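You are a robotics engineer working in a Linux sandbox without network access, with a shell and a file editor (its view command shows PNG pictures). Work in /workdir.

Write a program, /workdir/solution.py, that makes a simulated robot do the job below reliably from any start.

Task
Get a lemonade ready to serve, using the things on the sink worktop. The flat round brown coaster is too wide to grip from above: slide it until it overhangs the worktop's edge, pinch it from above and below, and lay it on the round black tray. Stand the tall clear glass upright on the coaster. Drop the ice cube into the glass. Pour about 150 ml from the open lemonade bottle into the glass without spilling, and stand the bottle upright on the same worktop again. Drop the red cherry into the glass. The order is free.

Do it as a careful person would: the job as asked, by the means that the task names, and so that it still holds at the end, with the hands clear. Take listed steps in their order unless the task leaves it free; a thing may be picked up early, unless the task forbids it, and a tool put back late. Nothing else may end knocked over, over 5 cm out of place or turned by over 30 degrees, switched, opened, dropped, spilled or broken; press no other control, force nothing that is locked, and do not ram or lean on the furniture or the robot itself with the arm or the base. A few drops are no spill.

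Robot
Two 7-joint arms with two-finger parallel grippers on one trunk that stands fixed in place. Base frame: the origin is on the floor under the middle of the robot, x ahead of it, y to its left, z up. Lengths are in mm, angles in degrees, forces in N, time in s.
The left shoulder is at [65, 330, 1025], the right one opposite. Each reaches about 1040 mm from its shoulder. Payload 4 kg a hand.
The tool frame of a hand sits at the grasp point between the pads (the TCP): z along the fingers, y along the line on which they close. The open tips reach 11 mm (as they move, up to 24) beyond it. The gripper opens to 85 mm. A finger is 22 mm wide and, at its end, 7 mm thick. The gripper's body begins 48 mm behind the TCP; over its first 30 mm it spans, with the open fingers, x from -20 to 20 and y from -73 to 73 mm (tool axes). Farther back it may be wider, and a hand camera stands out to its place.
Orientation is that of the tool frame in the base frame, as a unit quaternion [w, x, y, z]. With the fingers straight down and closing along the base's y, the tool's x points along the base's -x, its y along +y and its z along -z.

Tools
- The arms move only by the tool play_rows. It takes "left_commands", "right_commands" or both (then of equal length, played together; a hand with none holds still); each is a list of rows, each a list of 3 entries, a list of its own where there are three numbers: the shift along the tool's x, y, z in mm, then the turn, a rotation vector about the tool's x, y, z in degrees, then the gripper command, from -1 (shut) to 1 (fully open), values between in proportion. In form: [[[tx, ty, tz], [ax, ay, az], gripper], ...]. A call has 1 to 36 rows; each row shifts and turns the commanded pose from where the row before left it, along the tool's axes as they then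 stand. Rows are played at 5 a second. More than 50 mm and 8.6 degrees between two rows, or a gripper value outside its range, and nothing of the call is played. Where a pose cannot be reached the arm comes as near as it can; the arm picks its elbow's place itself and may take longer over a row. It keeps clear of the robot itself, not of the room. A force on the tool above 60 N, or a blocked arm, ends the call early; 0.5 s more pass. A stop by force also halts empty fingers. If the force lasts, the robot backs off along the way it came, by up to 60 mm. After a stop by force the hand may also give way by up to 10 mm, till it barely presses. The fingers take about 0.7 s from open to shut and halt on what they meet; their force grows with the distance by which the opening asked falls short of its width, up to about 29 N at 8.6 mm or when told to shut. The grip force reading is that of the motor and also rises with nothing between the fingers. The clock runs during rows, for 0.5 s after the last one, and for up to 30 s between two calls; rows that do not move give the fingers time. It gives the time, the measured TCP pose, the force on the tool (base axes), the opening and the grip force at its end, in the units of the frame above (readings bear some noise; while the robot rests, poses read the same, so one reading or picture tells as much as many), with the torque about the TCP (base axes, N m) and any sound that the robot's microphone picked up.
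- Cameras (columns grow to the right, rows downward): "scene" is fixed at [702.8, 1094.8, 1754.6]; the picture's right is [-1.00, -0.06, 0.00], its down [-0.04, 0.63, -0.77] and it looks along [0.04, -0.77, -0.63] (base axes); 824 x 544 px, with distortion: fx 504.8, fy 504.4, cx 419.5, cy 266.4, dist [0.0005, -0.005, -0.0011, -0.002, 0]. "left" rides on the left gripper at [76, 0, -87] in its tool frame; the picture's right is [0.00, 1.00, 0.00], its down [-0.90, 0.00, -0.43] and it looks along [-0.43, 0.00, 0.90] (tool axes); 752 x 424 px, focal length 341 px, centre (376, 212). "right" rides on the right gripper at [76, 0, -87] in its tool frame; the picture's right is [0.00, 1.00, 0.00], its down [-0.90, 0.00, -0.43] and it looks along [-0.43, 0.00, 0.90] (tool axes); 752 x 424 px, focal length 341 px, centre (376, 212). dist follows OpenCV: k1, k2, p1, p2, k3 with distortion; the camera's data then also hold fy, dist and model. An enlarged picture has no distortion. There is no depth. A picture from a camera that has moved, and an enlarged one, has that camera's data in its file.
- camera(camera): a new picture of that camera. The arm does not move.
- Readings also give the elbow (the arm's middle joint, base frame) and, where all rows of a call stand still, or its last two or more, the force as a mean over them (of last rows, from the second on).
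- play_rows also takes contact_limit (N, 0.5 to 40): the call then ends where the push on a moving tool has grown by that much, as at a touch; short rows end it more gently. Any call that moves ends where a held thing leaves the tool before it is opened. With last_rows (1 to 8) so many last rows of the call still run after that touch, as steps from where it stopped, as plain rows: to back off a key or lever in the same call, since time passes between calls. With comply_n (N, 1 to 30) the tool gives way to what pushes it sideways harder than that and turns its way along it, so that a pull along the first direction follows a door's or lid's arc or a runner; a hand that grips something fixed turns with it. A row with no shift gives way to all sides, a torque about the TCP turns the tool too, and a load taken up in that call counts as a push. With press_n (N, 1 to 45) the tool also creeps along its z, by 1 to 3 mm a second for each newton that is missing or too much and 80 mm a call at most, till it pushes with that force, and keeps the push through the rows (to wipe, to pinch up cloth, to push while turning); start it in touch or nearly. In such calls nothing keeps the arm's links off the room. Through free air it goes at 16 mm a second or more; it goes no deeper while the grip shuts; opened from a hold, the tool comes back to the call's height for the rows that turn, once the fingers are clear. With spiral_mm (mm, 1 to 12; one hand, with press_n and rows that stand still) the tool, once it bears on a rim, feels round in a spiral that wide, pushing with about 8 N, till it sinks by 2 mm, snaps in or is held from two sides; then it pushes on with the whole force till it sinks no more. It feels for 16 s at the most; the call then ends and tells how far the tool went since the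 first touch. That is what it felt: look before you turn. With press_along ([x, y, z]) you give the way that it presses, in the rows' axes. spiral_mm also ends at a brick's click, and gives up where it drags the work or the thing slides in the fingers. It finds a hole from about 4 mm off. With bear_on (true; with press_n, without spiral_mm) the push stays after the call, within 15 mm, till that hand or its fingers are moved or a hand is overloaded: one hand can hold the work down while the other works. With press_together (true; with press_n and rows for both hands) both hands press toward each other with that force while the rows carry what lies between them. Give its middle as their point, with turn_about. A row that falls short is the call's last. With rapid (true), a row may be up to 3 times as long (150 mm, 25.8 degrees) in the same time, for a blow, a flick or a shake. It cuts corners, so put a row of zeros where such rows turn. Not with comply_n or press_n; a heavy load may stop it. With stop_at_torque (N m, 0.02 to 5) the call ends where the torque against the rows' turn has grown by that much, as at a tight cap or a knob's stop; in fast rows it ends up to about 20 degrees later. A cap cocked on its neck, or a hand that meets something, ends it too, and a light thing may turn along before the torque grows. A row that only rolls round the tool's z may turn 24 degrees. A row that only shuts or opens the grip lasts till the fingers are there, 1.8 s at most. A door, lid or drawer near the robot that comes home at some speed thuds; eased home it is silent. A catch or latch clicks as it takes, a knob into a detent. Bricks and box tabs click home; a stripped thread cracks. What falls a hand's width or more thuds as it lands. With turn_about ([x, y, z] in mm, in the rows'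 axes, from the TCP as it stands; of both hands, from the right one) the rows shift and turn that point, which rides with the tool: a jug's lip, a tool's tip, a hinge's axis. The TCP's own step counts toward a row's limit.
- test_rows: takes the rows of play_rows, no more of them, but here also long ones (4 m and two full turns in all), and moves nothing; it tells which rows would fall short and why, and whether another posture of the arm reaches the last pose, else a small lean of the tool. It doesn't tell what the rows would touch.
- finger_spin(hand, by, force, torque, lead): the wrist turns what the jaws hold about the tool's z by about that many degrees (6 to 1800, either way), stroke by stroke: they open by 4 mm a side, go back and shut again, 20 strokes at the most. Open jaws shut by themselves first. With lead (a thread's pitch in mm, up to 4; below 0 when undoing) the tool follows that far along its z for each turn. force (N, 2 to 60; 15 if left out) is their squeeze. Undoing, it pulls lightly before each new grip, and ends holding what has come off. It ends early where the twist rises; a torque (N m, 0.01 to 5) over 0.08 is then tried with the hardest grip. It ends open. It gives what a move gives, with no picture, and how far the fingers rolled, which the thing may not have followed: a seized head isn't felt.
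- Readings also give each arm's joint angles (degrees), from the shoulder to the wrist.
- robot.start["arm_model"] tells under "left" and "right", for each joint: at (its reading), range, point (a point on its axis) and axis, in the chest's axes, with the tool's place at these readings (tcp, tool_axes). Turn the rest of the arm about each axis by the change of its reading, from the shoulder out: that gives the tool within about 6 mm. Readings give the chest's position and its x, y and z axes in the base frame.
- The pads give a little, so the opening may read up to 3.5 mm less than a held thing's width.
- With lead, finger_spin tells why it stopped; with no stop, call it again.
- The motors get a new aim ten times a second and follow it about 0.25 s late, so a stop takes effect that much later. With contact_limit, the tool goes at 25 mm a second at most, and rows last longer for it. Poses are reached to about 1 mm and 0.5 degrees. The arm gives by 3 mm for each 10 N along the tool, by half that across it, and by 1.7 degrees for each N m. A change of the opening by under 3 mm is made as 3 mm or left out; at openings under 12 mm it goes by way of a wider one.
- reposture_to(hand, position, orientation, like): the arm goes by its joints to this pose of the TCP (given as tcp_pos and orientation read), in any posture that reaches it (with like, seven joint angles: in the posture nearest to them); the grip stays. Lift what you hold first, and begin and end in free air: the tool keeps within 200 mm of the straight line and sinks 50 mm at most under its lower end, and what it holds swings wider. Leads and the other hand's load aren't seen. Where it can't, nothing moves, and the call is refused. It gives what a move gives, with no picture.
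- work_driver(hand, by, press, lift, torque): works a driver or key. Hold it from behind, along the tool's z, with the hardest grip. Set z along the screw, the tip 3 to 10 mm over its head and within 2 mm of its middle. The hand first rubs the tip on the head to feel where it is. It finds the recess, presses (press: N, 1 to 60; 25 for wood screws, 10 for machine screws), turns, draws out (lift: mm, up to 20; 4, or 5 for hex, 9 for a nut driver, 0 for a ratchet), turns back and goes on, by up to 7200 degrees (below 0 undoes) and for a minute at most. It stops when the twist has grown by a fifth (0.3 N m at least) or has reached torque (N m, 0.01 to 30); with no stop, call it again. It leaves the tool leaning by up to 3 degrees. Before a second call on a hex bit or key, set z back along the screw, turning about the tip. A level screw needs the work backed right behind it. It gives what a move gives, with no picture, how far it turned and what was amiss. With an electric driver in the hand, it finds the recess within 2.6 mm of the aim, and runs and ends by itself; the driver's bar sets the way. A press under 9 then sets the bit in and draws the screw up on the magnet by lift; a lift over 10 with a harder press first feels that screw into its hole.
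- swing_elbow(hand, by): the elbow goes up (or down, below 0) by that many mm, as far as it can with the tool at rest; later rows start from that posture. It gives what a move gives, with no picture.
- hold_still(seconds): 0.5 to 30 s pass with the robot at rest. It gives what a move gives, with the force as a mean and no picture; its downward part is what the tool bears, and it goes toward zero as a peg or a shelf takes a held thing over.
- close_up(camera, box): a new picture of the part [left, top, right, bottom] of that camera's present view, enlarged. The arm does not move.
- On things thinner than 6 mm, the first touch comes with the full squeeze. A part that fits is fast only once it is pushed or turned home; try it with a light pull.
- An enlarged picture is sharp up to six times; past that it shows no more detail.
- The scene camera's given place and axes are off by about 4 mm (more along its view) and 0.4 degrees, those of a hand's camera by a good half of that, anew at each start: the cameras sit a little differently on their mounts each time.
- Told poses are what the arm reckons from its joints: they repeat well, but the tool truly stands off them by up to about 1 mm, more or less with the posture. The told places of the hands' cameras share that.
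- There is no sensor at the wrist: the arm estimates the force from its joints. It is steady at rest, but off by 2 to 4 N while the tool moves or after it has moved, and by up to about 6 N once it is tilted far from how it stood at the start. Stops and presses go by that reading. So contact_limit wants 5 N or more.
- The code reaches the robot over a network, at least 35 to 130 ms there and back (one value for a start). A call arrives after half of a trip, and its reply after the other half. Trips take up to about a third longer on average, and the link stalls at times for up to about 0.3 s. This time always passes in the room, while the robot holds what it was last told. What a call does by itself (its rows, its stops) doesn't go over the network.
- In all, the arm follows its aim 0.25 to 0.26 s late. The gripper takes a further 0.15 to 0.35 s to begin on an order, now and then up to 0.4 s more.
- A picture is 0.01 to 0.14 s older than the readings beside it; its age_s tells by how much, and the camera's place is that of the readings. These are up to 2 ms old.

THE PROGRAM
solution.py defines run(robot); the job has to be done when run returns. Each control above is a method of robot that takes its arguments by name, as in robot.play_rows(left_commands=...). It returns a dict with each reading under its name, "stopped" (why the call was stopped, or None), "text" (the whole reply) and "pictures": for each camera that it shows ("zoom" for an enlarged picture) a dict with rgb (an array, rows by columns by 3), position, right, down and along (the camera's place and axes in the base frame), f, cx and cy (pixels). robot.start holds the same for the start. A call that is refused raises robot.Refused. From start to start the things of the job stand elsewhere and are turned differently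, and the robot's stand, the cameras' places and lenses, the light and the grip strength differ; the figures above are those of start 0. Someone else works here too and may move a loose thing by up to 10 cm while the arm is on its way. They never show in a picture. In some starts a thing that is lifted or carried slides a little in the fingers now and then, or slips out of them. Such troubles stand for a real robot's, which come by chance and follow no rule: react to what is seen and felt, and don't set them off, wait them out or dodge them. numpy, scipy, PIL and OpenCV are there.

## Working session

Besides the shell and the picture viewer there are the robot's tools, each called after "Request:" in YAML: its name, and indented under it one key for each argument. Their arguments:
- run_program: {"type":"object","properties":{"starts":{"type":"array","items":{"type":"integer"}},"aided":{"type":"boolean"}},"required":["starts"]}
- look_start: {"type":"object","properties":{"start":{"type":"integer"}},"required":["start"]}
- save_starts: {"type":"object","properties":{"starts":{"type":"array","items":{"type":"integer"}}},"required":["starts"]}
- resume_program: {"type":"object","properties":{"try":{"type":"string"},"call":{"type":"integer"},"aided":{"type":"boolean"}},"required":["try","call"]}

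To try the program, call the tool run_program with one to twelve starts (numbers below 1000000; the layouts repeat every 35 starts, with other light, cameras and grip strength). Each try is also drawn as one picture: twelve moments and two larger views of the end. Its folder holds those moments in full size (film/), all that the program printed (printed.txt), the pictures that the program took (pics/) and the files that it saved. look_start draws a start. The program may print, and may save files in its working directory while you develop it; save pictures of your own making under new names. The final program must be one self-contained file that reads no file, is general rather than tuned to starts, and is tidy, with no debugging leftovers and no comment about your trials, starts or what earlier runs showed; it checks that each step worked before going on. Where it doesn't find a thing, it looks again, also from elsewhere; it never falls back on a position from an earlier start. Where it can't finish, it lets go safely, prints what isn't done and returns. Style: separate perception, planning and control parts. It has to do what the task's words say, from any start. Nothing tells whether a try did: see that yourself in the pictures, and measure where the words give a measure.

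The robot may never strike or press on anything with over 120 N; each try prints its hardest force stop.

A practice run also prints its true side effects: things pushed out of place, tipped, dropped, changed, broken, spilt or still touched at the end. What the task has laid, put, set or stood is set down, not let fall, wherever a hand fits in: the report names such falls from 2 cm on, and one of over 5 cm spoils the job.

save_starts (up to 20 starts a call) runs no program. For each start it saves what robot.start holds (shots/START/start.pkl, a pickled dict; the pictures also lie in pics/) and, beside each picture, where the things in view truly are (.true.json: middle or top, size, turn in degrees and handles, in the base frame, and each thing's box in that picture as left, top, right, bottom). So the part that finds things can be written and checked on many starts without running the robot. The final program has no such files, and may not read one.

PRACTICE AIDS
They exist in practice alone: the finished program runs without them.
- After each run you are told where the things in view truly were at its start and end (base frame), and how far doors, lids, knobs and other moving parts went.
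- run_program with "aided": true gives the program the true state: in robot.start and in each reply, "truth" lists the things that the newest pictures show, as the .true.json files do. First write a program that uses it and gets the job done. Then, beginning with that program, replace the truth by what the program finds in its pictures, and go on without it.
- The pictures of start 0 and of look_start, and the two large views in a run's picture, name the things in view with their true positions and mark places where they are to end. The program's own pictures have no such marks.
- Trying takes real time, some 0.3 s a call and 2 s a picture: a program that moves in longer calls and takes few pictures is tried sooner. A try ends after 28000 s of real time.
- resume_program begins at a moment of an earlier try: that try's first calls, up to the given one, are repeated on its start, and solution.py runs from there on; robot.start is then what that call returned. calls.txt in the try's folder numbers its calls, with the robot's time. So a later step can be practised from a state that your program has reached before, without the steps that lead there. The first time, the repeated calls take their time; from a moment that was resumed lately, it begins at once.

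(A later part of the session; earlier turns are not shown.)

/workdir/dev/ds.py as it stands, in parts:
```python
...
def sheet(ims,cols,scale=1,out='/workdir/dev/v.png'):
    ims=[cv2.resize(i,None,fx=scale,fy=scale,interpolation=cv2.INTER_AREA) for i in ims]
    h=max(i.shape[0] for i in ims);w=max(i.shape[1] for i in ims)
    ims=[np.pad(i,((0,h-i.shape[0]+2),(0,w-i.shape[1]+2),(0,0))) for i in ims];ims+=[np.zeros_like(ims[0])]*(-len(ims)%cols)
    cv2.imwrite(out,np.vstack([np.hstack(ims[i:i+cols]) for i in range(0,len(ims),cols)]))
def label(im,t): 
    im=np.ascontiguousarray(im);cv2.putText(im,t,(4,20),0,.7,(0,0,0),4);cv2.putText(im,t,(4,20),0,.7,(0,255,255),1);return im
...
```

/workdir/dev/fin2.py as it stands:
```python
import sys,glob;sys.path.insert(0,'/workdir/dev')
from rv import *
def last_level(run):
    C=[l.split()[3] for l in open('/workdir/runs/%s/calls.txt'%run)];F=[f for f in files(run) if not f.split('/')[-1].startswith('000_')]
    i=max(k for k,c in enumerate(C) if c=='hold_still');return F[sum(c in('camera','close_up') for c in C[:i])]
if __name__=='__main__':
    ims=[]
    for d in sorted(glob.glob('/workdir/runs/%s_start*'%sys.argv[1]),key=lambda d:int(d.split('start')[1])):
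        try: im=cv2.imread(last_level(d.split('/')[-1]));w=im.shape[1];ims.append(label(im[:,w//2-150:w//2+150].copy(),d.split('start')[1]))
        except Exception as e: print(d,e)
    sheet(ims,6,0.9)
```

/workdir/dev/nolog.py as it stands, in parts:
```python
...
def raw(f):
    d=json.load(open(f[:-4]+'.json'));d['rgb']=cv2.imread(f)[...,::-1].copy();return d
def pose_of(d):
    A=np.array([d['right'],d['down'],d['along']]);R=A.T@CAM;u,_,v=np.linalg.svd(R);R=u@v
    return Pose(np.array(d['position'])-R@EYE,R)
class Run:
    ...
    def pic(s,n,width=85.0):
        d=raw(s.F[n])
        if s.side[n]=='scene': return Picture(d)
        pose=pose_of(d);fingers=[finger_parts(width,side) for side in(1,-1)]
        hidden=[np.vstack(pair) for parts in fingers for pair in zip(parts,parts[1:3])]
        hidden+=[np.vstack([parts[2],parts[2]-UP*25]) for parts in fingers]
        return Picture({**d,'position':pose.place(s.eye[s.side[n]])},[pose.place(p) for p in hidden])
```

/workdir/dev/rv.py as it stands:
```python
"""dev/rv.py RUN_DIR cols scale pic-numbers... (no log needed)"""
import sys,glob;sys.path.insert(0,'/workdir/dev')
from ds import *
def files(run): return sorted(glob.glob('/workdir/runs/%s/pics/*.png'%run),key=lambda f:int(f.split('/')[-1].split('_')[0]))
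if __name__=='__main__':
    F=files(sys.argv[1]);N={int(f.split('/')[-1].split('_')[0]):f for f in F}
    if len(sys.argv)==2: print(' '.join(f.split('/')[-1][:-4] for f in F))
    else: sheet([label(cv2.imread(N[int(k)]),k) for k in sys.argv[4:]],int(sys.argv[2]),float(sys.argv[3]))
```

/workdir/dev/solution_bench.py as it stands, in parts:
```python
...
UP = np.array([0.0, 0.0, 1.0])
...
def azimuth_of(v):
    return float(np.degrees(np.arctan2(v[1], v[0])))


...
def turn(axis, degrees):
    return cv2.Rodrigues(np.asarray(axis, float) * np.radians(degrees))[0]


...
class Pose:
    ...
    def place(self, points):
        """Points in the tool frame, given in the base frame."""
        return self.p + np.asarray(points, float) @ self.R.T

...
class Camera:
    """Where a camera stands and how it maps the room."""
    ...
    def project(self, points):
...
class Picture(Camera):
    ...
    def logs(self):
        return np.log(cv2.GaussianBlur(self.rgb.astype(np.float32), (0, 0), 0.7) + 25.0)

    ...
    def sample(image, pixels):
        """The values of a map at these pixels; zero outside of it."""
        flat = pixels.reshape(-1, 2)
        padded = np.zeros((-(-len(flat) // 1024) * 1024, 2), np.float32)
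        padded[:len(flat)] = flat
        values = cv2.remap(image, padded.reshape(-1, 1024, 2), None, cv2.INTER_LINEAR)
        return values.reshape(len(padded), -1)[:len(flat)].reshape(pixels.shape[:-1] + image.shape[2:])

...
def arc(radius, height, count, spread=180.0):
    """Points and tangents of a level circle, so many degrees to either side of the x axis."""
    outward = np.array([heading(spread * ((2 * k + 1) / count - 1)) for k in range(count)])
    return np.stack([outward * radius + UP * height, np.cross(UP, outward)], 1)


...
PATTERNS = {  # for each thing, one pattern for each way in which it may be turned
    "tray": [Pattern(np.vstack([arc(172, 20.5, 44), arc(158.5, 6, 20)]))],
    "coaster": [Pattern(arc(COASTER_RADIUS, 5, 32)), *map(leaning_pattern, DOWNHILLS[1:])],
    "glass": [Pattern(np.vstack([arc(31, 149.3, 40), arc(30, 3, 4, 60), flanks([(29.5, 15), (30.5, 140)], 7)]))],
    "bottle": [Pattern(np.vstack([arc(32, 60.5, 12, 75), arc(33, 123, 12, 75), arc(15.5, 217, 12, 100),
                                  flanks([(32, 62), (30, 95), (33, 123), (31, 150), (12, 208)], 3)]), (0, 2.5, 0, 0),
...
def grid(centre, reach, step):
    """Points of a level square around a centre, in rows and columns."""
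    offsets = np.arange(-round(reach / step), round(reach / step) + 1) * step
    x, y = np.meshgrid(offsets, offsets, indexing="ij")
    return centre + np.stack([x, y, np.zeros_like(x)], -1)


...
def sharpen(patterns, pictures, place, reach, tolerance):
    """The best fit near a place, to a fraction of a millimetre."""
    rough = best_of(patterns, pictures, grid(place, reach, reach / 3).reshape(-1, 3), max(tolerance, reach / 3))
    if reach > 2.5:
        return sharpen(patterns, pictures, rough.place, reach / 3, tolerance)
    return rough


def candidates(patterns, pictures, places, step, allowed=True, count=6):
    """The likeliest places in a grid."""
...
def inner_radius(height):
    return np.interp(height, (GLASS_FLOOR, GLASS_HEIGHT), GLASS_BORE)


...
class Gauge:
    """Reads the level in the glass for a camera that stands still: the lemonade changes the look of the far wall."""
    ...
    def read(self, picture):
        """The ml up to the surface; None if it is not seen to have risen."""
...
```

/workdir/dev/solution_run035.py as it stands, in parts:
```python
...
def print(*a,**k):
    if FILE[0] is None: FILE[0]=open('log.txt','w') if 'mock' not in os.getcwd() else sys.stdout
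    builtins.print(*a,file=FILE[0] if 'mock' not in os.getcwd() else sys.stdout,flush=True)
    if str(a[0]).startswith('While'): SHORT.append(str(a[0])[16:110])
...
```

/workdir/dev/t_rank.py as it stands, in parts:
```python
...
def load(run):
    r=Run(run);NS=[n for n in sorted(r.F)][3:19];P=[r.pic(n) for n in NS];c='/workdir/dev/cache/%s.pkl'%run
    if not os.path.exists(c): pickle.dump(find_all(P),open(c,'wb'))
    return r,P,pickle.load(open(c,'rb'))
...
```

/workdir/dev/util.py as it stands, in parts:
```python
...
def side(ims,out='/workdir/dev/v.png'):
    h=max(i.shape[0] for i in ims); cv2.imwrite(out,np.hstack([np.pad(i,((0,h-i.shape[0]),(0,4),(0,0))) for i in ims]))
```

View /workdir/dev/v.png

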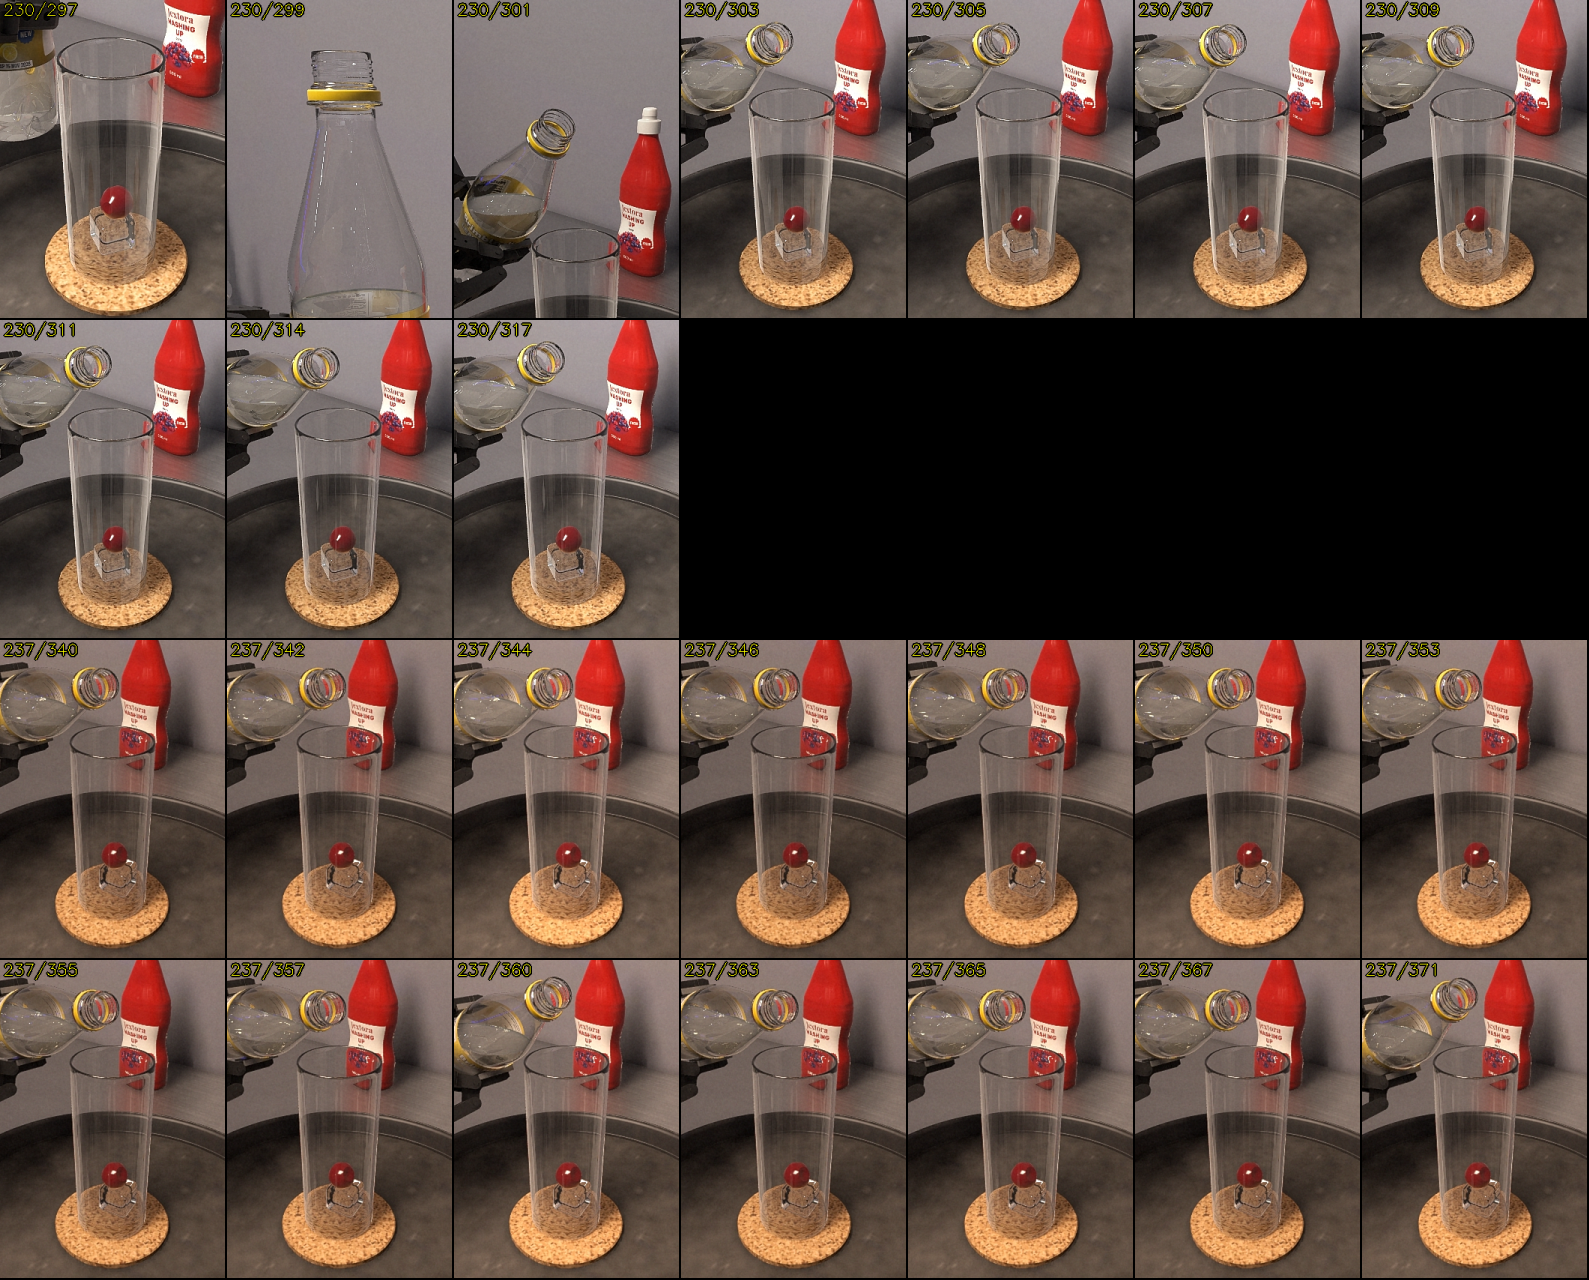

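```bash
cd /workdir && pkill -f t_rank2.py; cat > dev/gauge_ds.py <<'E'
"""Gauge sequences of a run, with or without log: cached as small crops."""
from nolog import *
import os,pickle
def sequence(run):
    c='/workdir/dev/cache/g_%s.pkl'%run
    if os.path.exists(c): return pickle.load(open(c,'rb'))
    r=Run(run);N=sorted(r.F);C=[l.split() for l in open('/workdir/runs/%s/calls.txt'%run)]
    pc=[k for k,x in enumerate(C) if x[3] in('camera','close_up')]
    hs=[k for k,x in enumerate(C) if x[3]=='hold_still']
    if not hs: return None
    i=sum(k<hs[-1] for k in pc);j=i
    while 'zoom' in r.F[N[j-1]]: j-=1
    P=[r.pic(N[j-1]),r.pic(N[j])]
    d=P[1].axes[2]+(376-P[1].centre[0])/P[1].focal[0]*P[1].axes[0]+(212-P[1].centre[1])/P[1].focal[0]*P[1].axes[1];centre=P[0].position+d*(P[0].position[2]-1000)/-d[2];centre[2]=920
    glass=sharpen(PATTERNS['glass'],P,candidates(PATTERNS['glass'],P,grid(centre,60,6.),6.)[0],6.,1.5).place
    frames=[]
    for k in range(j+3,i+1):
        d=raw(r.F[N[k]]);d['position']=pose_of(d).place(r.eye[r.side[N[k]]]);del d['rgb']
        frames.append(dict(data=d,file=r.F[N[k]],t=float(C[pc[k]][1]),rest=C[pc[k]-1][3]=='hold_still'))
    pickle.dump((glass,frames),open(c,'wb'));return glass,frames
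class Light(Picture):
    def __init__(s,f):
        d={**f['data'],'rgb':cv2.imread(f['file'])[...,::-1].copy()};Camera.__init__(s,d);s.rgb=d['rgb']
if __name__=='__main__':
    ims=[]
    for run in sys.argv[1:]:
        glass,F=sequence(run);P=[Light(f) for f in F];G=Gauge(P[0],glass,0);print(run,glass.round(1),[None if (v:=G.read(p)) is None else round(v-19) for p in P[1:]])
        c=P[0].project(glass+UP*75).astype(int)
        for p in P[1:8]:
            ch=p.logs()-P[0].logs();ims.append(np.clip(128+ch[:,c[0]-110:c[0]+110,::-1]*1500,0,255).astype(np.uint8))
    sheet(ims,7,1)
E
cd dev; export OMP_NUM_THREADS=1 OPENBLAS_NUM_THREADS=1; python gauge_ds.py 037_start230 037_start237 037_start234
```

```text
037_start230 [718.8 257.2 920. ] [None, None, None, None, 174, 175]
037_start237 [723.3 151.6 920. ] [18, None, None, None, 25, 24, 21, None, 18, 18, None, 21, 18, None, None, 18, 16, None, 23, 16, 18, 27, 137, 118, 126, None, 118, 118, 126, 124, 8, None, None, 145, None]
037_start234 [712.8 157.7 920. ] [None, None, None, None, None, None, None, None, None, None, None, None, None, None, None, None, None, None, None, None, None, None, None, None, None, None, 7, 6, 7, 47, 63, 79, 89, 98, 112, 123, 135, 142, 146, 149]
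```

View /workdir/dev/v.png

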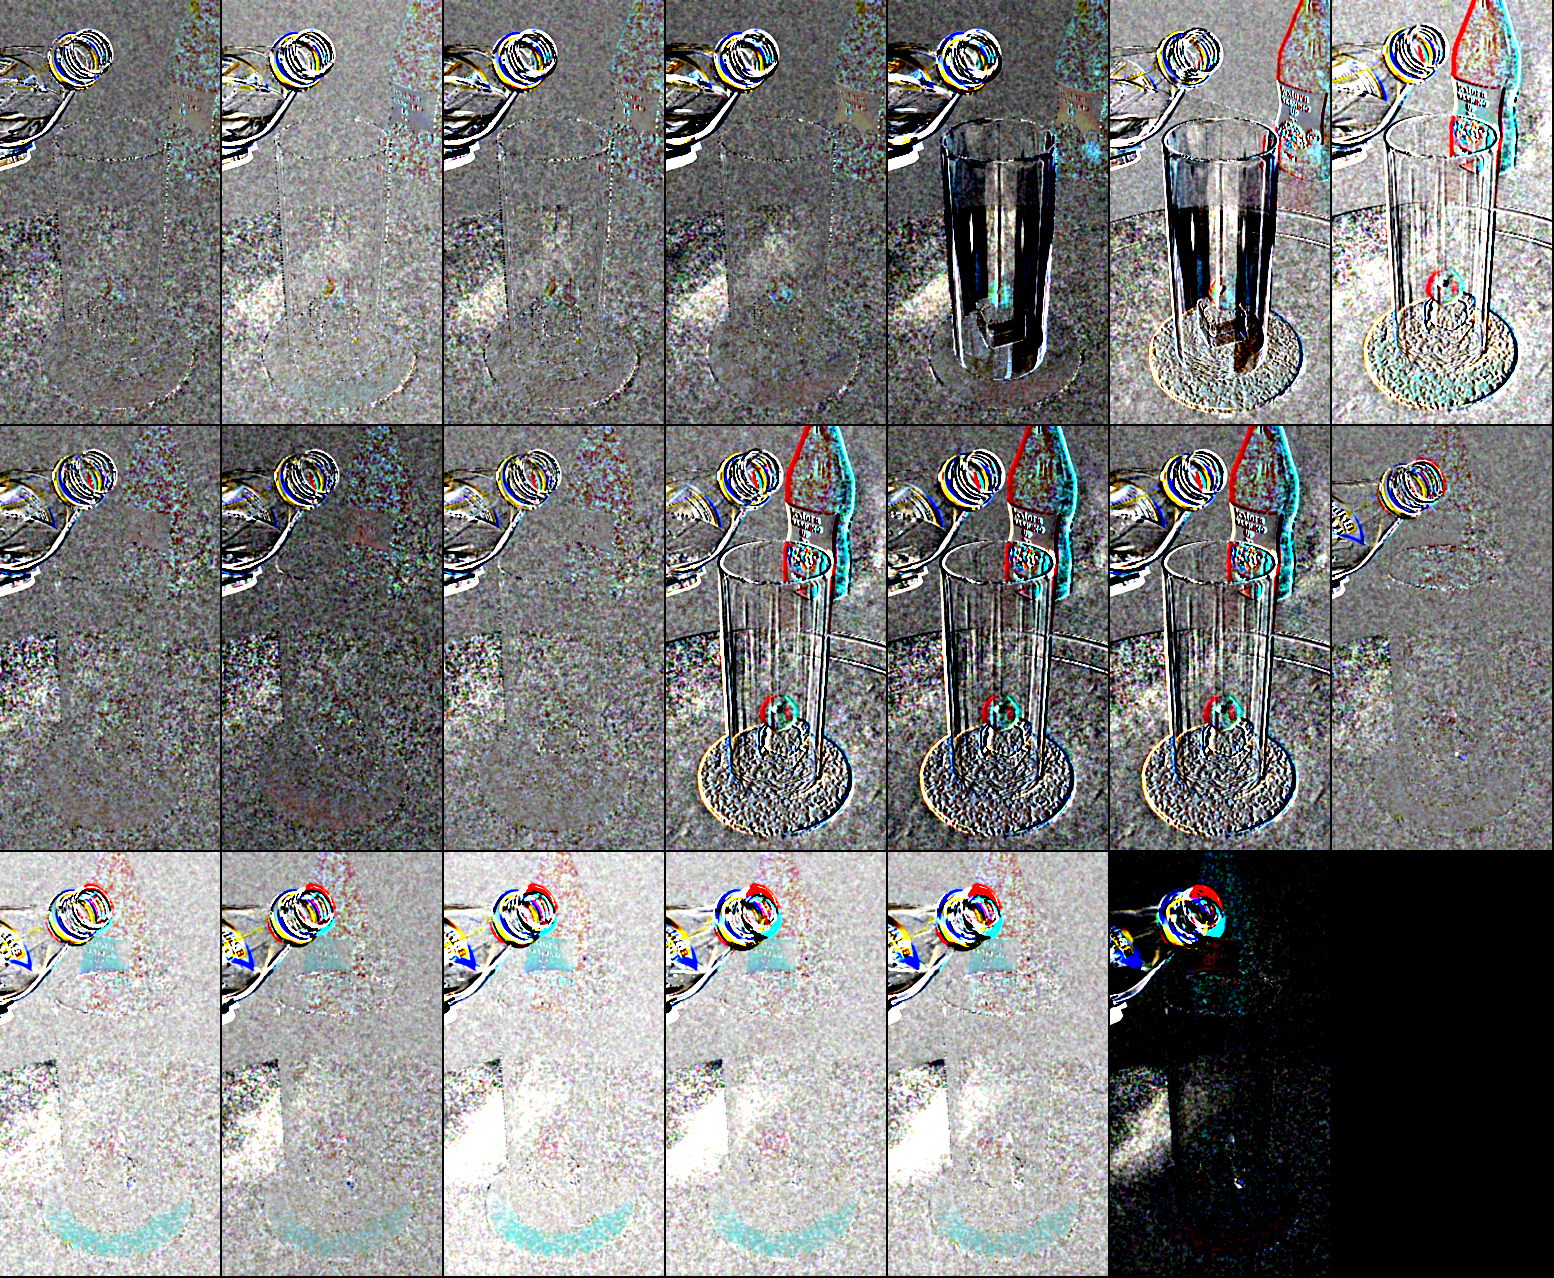

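```bash
cd /workdir/dev && export OMP_NUM_THREADS=1 OPENBLAS_NUM_THREADS=1; cat > t_g0.py <<'E'
from gauge_ds import *
for run in sys.argv[1:]:
    try: s=sequence(run);print(run,s and (s[0].round(),len(s[1])),flush=True)
    except Exception as e: print(run,'ERR',repr(e))
E
R=($(cd ../runs; ls -d 037_* 036_* 035_* 024_* 021_*)); A=(); B=(); for i in ${!R[@]}; do if (( i % 2 )); then A+=(${R[$i]}); else B+=(${R[$i]}); fi; done; python t_g0.py ${A[@]} > cache/a.txt 2>&1 & python t_g0.py ${B[@]} > cache/b.txt 2>&1; wait; sort cache/[ab].txt | sed 's/array//; s/_start/ /' | paste - - -
cat > t_g1.py <<'E'
from gauge_ds import *
H=np.arange(0,150,0.5)
def walls(run):
    c='/workdir/dev/cache/w_%s.npz'%run
    if not os.path.exists(c):
        glass,F=sequence(run);P=[Light(f) for f in F]
        far=-arc(1.0,0.0,31,60)[:,0]@turn(UP,azimuth_of(P[0].position-glass)).T;h=H[:,None,None];pts=glass+inner_radius(h)*far+h*UP
        np.savez(c,w=np.array([p.sample(p.logs(),p.project(pts)) for p in P]),rest=[f['rest'] for f in F],t=[f['t'] for f in F])
    return np.load(c)
RUNS=sorted(f.split('g_')[-1][:-4] for f in glob.glob('/workdir/dev/cache/g_*.pkl'))
if __name__=='__main__':
    ims=[]
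    for run in RUNS[int(sys.argv[1]):int(sys.argv[2])]:
        w=walls(run)['w'];ch=w-w[0];ch-=np.median(ch[:,H>105],(1,2),keepdims=True)
        k=np.median(ch,2)[-45:].transpose(1,0,2)[::-1];k=np.pad(k,((0,0),(45-k.shape[1],0),(0,0)))
        ims.append(label(cv2.resize(np.clip(100+k[...,::-1]*250,0,255).astype(np.uint8),(45*3,200),interpolation=cv2.INTER_AREA),run[-3:]))
    sheet(ims,12)
E
python t_g1.py 0 30 & python t_g1.py 30 60; wait; python t_g1.py 0 60
```

```text
021 106 (([726.,  49., 920.]), 40)	021 108 (([720., -46., 920.]), 40)	021 109 (([ 544., -464.,  920.]), 39)
021 110 None	021 112 (([829.,  59., 920.]), 42)	021 113 (([716.,  49., 920.]), 37)
021 114 (([775.,  49., 920.]), 38)	021 116 (([824.,   1., 920.]), 36)	021 117 (([726., -47., 920.]), 44)
021 118 (([727., 166., 920.]), 38)	021 120 (([715.,  -5., 920.]), 40)	021 131 (([ 586., -500.,  920.]), 46)
024 156 (([719.,  49., 920.]), 38)	024 157 (([717., -51., 920.]), 42)	024 158 (([734.,  99., 920.]), 39)
024 159 (([771.,  47., 920.]), 41)	024 160 (([715., 250., 920.]), 42)	024 163 (([722.,  -2., 920.]), 39)
024 164 None	024 165 (([770., 102., 920.]), 42)	024 167 (([724., 156., 920.]), 38)
024 168 (([782.,  -8., 920.]), 38)	024 169 (([709., 104., 920.]), 39)	024 171 (([717.,  56., 920.]), 39)
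035 175 (([775.,  47., 920.]), 44)	035 176 (([719.,  51., 920.]), 37)	035 177 (([831.,  66., 920.]), 38)
035 179 (([ 576., -451.,  920.]), 40)	035 180 (([723.,  46., 920.]), 38)	035 182 (([825.,  55., 920.]), 40)
035 185 (([723.,   5., 920.]), 36)	035 192 (([717., -48., 920.]), 38)	035 201 (([ 584., -496.,  920.]), 41)
035 207 (([715.,  48., 920.]), 38)	035 208 (([727.,  49., 920.]), 40)	035 209 (([720., 154., 920.]), 40)
036 213 (([727., -55., 920.]), 41)	036 216 (([711., 349., 920.]), 59)	036 218 (([726.,  48., 920.]), 40)
036 219 (([763.,  52., 920.]), 44)	036 221 (([819.,  -2., 920.]), 36)	036 222 (([722., -47., 920.]), 43)
036 223 (([714., 153., 920.]), 37)	036 224 (([764., 146., 920.]), 42)	036 225 (([719.,   0., 920.]), 40)
036 226 (([717.,  43., 920.]), 39)	036 228 (([720.,  99., 920.]), 36)	036 229 (([769.,  54., 920.]), 37)
037 230 (([719., 257., 920.]), 7)	037 231 (([720.,  47., 920.]), 39)	037 232 (([821., -43., 920.]), 36)
037 233 (([726.,  -6., 920.]), 39)	037 234 (([713., 158., 920.]), 41)	037 235 (([768.,  99., 920.]), 38)
037 236 (([ 584., -503.,  920.]), 39)	037 237 (([723., 152., 920.]), 36)	037 238 (([769.,  -4., 920.]), 39)
037 239 (([720., 106., 920.]), 40)	037 240 (([728.,  -3., 920.]), 41)	037 241 (([716.,  40., 920.]), 42)
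```

View /workdir/dev/v.png

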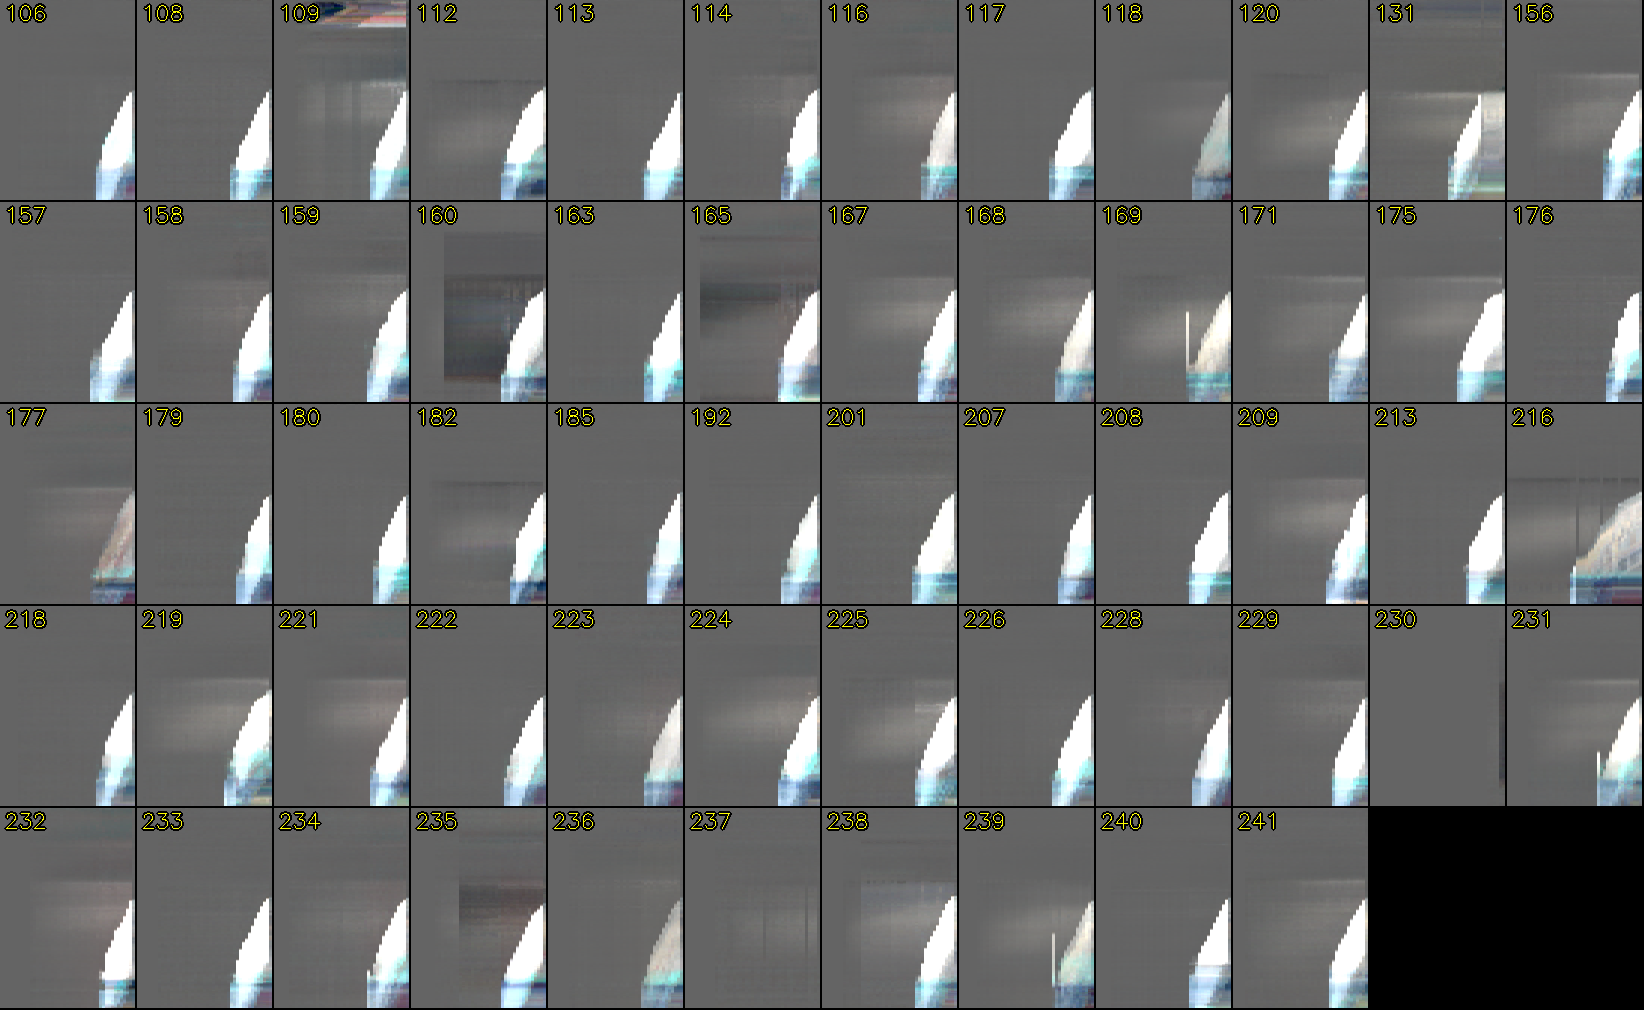

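```bash
cd /workdir/dev && export OMP_NUM_THREADS=1 OPENBLAS_NUM_THREADS=1; cat > t_g2.py <<'E'
from t_g1 import *
from scipy.ndimage import uniform_filter1d
def edge(w,ref,gamma=2.2,band=8):
    ch=w-ref;g=np.median(ch[H>105],(0,1))
    a=np.exp(w-g);b=np.exp(ref)
    if gamma: a=(np.maximum(a-25,1)**gamma).mean(2);b=(np.maximum(b-25,1)**gamma).mean(2);D=a-b;n=np.median(b[(H>45)&(H<85)])*gamma
    else: D=(w-g-ref).mean(2);n=1
    S=uniform_filter1d(D,band,axis=0);E=np.zeros_like(S);k=band//2+1
    E[k:-k]=S[:-2*k]-S[2*k:]
    return np.median(E,1)/n
if __name__=='__main__':
    ims=[]
    for run in RUNS:
        w=walls(run)['w'];k=np.array([edge(x,w[0],float(sys.argv[1])) for x in w])[-40:].T[::-1];k=np.pad(k,((0,0),(40-k.shape[1],0)));k=np.hstack([k,k[:,-1:],k[:,-1:],k[:,-1:]])
        im=np.zeros(k.shape+(3,),np.uint8);im[k>.03]=(120,0,0);im[k>.06]=(0,150,0);im[k>.1]=(0,220,220);im[k>.2]=(255,255,255)
        ims.append(label(cv2.resize(im,(43*3,200),interpolation=cv2.INTER_NEAREST),run[-3:]))
    sheet([np.pad(i,((0,1),(0,1),(0,0)),constant_values=90) for i in ims],12)
E
python t_g2.py 2.2
```

```text
(no output)
```

View /workdir/dev/v.png

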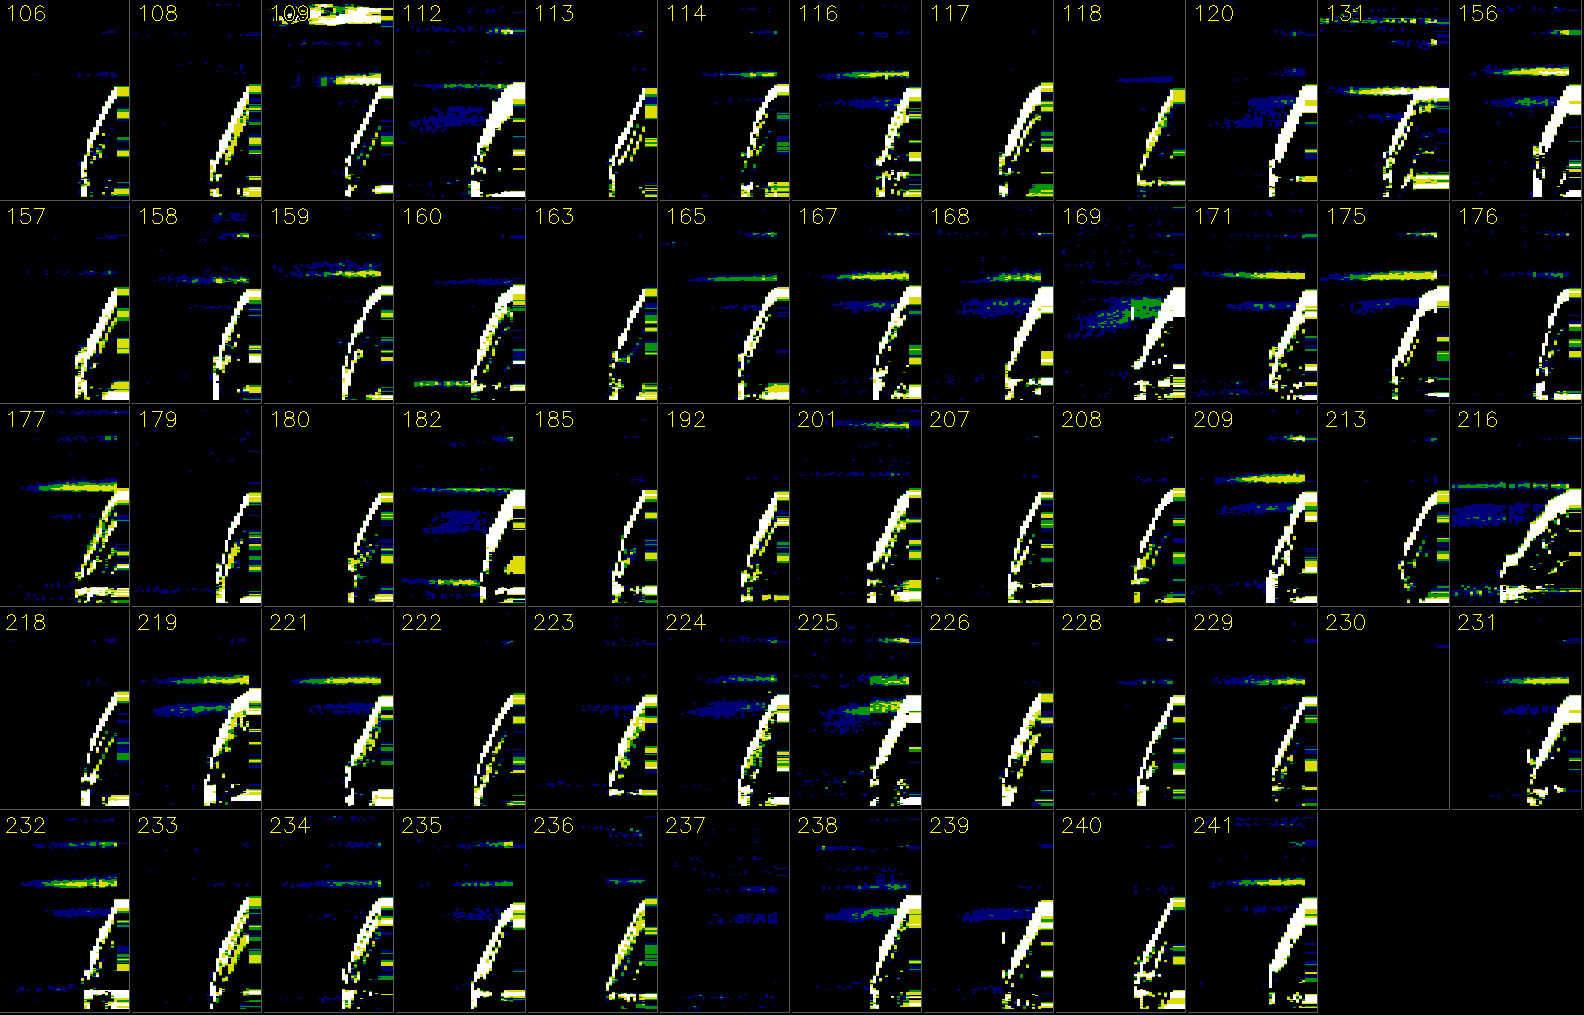

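```bash
cd /workdir; cat src/26_pour_sight.py; cat src/53_pouring.py; cat src/56_pour.py
```

```text
def inner_radius(height):
    return np.interp(height, (GLASS_FLOOR, GLASS_HEIGHT), GLASS_BORE)


def volume_up_to(height):
    """What the glass holds up to this height over its foot, in ml."""
    low, high = GLASS_BORE[0], inner_radius(height)
    return math.pi * (height - GLASS_FLOOR) * (low * low + low * high + high * high) / 3000


class Gauge:
    """Reads the level in the glass for a camera that stands still: the lemonade changes the look of the far wall."""

    HEIGHTS = np.arange(10.0, 145.0, 0.5)
    WET = 0.022    # the change in relative brightness from which the wall counts as wet

    def __init__(self, picture, glass, filled):
        """filled: the ml that are in the glass already."""
        far = -arc(1.0, 0.0, 31, 60)[:, 0] @ turn(UP, azimuth_of(picture.position - glass)).T
        heights = self.HEIGHTS[:, None, None]
        self.pixels = picture.project(glass + inner_radius(heights) * far + heights * UP)
        self.open = np.array([filled == 0 or volume_up_to(height) > filled for height in self.HEIGHTS])
        self.dry, self.has_risen = [self.wall(picture)], False

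    def wall(self, picture):
        return picture.sample(picture.logs(), self.pixels)

    def read(self, picture):
        """The ml up to the surface; None if it is not seen to have risen."""
        wall = self.wall(picture)
        change = wall - np.array(self.dry)
        change -= np.median(change[:, self.HEIGHTS > 105], (1, 2), keepdims=True)
        strength = np.percentile(np.abs(change).mean(3).min(0), 25, axis=1)
        wet = np.cumsum(np.clip(strength / self.WET - 1, -1, 1) * self.open)
        if wet.max() >= 8:
            self.has_risen = True
            return volume_up_to(max(GLASS_FLOOR, self.HEIGHTS[wet.argmax()]))
        if not self.has_risen:
            self.dry.append(wall)
        return None


NECK = Pattern(np.vstack([arc(15.5, 217, 20), arc(MOUTH_RADIUS - 1, BOTTLE_HEIGHT, 12),
                          flanks([(28, 162), (13, 205)], 5)]),
               (0, 4.0, 0, 0), rings(12, (14.5, 217)), rings(12, (21, 217), (8, 200)))

HELD = {"glass": PATTERNS["glass"][0], "bottle": NECK}


def find_slide(picture, pose, hold, sideways):
    """How far the held glass or bottle is seen off its place in the hand: along itself, and along the fingers."""
    if hold.name not in HELD:
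        return np.zeros(3)
    view = picture.in_frame(Pose(pose.place(hold.foot), pose.R @ hold.upright.T))
    shifts = np.array([along * UP + across * heading(hold.azimuth) for along in np.arange(-76.0, 25.0)
                       for across in np.arange(-sideways, sideways + 1.0, 1.5)])
    scores, seen = HELD[hold.name].match(view, shifts, 1.5)
    scores *= seen > 0.3
    best = shifts[scores.argmax()]
    return best if scores.max() > 0.48 and np.linalg.norm(best) > 3.5 else np.zeros(3)


class Pouring:
    """One hand tips the bottle while the other one's camera watches the bottle's neck and the level."""

    RESTING, STEEPEST = 60.0, Tilt.ANGLES[-1]    # degrees

    def __init__(self, hand, watcher, tilt, glass, amount, displaced):
        """amount, displaced: the ml of lemonade in the glass, and those that ice and cherry take up."""
        self.hand, self.watcher, self.tilt, self.glass = hand, watcher, tilt, glass
        self.amount, self.displaced = amount, displaced
        self.angle, self.gauge = 0.0, None

    def tip_to(self, angle, pace=STEADY):
        poses, self.angle = self.tilt.poses(self.angle, angle), angle
        self.hand.move(poses, pace)

    def follow_neck(self):
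        """Notices it if the bottle has slid in the fingers."""
        picture = self.watcher.picture(self.tilt.lip(self.angle) + corners(*[(-75, 75)] * 3))
        self.hand.hold = self.hand.hold.slid(find_slide(picture, self.hand.measured, self.hand.hold, 21))
        self.tilt = replace(self.tilt, hold=self.hand.hold)

    def look(self):
        return self.watcher.picture(self.glass + corners((-45, 45), (-45, 45), (0, GLASS_HEIGHT + 65)))

    def measure(self):
        """Reads the amount in the glass; tells whether a surface was seen."""
        filled = self.gauge.read(self.look())
        if filled is not None:
            self.amount = max(0.0, filled - self.displaced)
        return filled is not None

    def stream(self):
        """Tips the bottle step by step until enough is in the glass, or the level cannot be followed."""
        dosing, blind = Dosing(self.amount), 0
        while not dosing.is_enough() and blind < 3 and self.angle < self.STEEPEST:
            self.angle += 0.0 if blind else dosing.step()
            self.hand.nudge(self.tilt.pose(self.angle))
            if self.measure():
                dosing.note(self.amount)
                blind = 0
            elif self.gauge.has_risen or self.angle > 92:
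                blind += 1

    def serve(self):
        """Pours, lets the foam settle, and tops up what is then missing."""
        for angle in (0.0, 45.0):
            self.tip_to(angle)
            self.follow_neck()
        self.tip_to(self.RESTING, SLOW)
        self.gauge = Gauge(self.look(), self.glass, self.amount and self.amount + self.displaced)
        begin = self.RESTING
        for _ in range(4):
            self.tip_to(begin, SLOW)
            self.stream()
            begin = self.angle - 1.5
            self.tip_to(self.RESTING)
            self.hand.link.call("hold_still", seconds=8)
            if self.measure() and self.amount > SERVING - 7:
                return

    # ---- the lemonade ----

    def pour(self):
        hand = self.holder("bottle") or self.take_upright("bottle", self.plans_for(Planner.pour, "bottle", "glass"))
        planner, glass = self.planner(), self.world.places["glass"]
        plan = self.onward(hand, planner.moves.pour_starts, planner.moves.pours, such_that=planner.watch)
        carry = plan.legs[0]
        self.carry_upright(hand, carry.poses)
        watcher = self.hands[self.begin(planner.watch(plan), "watch the glass").side]
        shift = self.shift_of("glass", watcher, glass)
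        self.world = self.world.with_move("glass", glass + shift / 3)
        displaced = sum(volume for name, volume in DISPLACES.items() if self.lies(name, "glass", GLASS_RADIUS))
        pouring = Pouring(hand, watcher, replace(carry.tilt, glass=glass + shift / 3), glass + shift, self.poured,
                          displaced)
        try:
            pouring.serve()
        finally:
            self.poured = max(self.poured, pouring.amount)
            if hand.has("bottle"):
                pouring.tip_to(0.0)

    def stand_bottle(self):
        """The bottle goes back to where it stood, or else to a free place."""
        home = self.world.places["bottle"]
        places = [home, home, *self.planner().moves.free_places("bottle", home)[::2]]
        self.stand(self.holder("bottle"), places[self.setbacks % len(places)])

    # ---- the whole job ----

    def steps(self):
        """The steps in the order in which they are tried; one that cannot be done yet is taken up again later."""
        coaster = Step("lay the coaster on the tray", self.lay_coaster, ("coaster",),
                       lambda: self.lies("coaster", "tray", 114) and self.world.downhill is None)
        glass = Step("stand the glass on the coaster", self.stand_glass, ("coaster", "glass"),
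                     lambda: self.lies("glass", "coaster", 14), after=coaster)
        drops = [Step(f"drop the {name} into the glass", partial(self.drop, name), ("glass", name),
                      partial(self.lies, name, "glass", GLASS_RADIUS)) for name in ("ice", "cherry")]
        pour = Step("pour the lemonade", self.pour, ("glass", "bottle"), lambda: self.poured > SERVING - 15,
                    after=glass)
        bottle = Step("stand the bottle on the worktop", self.stand_bottle, ("bottle",),
                      lambda: "bottle" in self.world.places and not self.holder("bottle"))
        return [coaster, glass, *drops, pour, bottle]

    def lies(self, name, base, within):
        return not self.holder(name) and self.world.rests_on(name, base, within)

    def recover(self, trouble):
        """Finds again what has slipped from a hand or gone out of sight; tells whether that worked."""
        if isinstance(trouble, Blocked):
            return trouble.name == "ice" and self.look_elsewhere("ice")
        lost = [trouble.name] if isinstance(trouble, Lost) else []
        for hand in self.hands.values():
            if hand.hold and not hand.has(hand.hold.name):
                name, below = hand.hold.name, hand.pose.place(hand.hold.foot)
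                self.world = self.world.with_fall(name, below)
                hand.open_to(WIDTHS[name] + 25)
                lost.append(name)
        return all(self.relocate(name) for name in lost)

    def put_back(self):
        """Stands what a hand holds where it was taken, so that it can be taken anew."""
        for hand in self.hands.values():
            if hand.hold:
                self.stand(hand, self.place_of(hand.hold.name))

    def attempt(self, step):
        """Tries a step until it is done, with a new grip now and then; tells whether it is."""
        for setbacks in range(12):
            if step.is_done():
                break
            self.setbacks = setbacks
            try:
                for name in step.needs:
                    self.place_of(name)
                if setbacks % 4 == 3 and any(hand.hold for hand in self.hands.values()):
                    self.put_back()
                else:
                    step.do()
            except (Trouble, LookupError, ValueError) as trouble:
                print(f"While trying to {step.what}: {trouble}.")
                if not self.recover(trouble):
                    break
        return step.is_done()

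    def let_go(self):
        """Sets down whatever is still held: where it was taken, or else straight below the hand."""
        with suppress(Trouble):
            self.put_back()
        for side, hand in self.hands.items():
            with suppress(Trouble):
                if hand.hold:
                    self.set_down(hand)
                self.stand_by(side)

    def work(self):
        """Does the job; gives the steps that are not done."""
        steps = self.steps()
        try:
            self.survey()
        except Lost as trouble:
            print(f"The worktop was not found: {trouble}.")
            return [step.what for step in steps]
        for step in steps * 3:
            if (step.after is None or step.after.is_done()) and not self.attempt(step):
                self.let_go()
        return [step.what for step in steps if not step.is_done()]


def run(robot):
    undone = Job(robot).work()
    print("Not done: " + "; ".join(undone) + "." if undone else "The lemonade is ready.")
```

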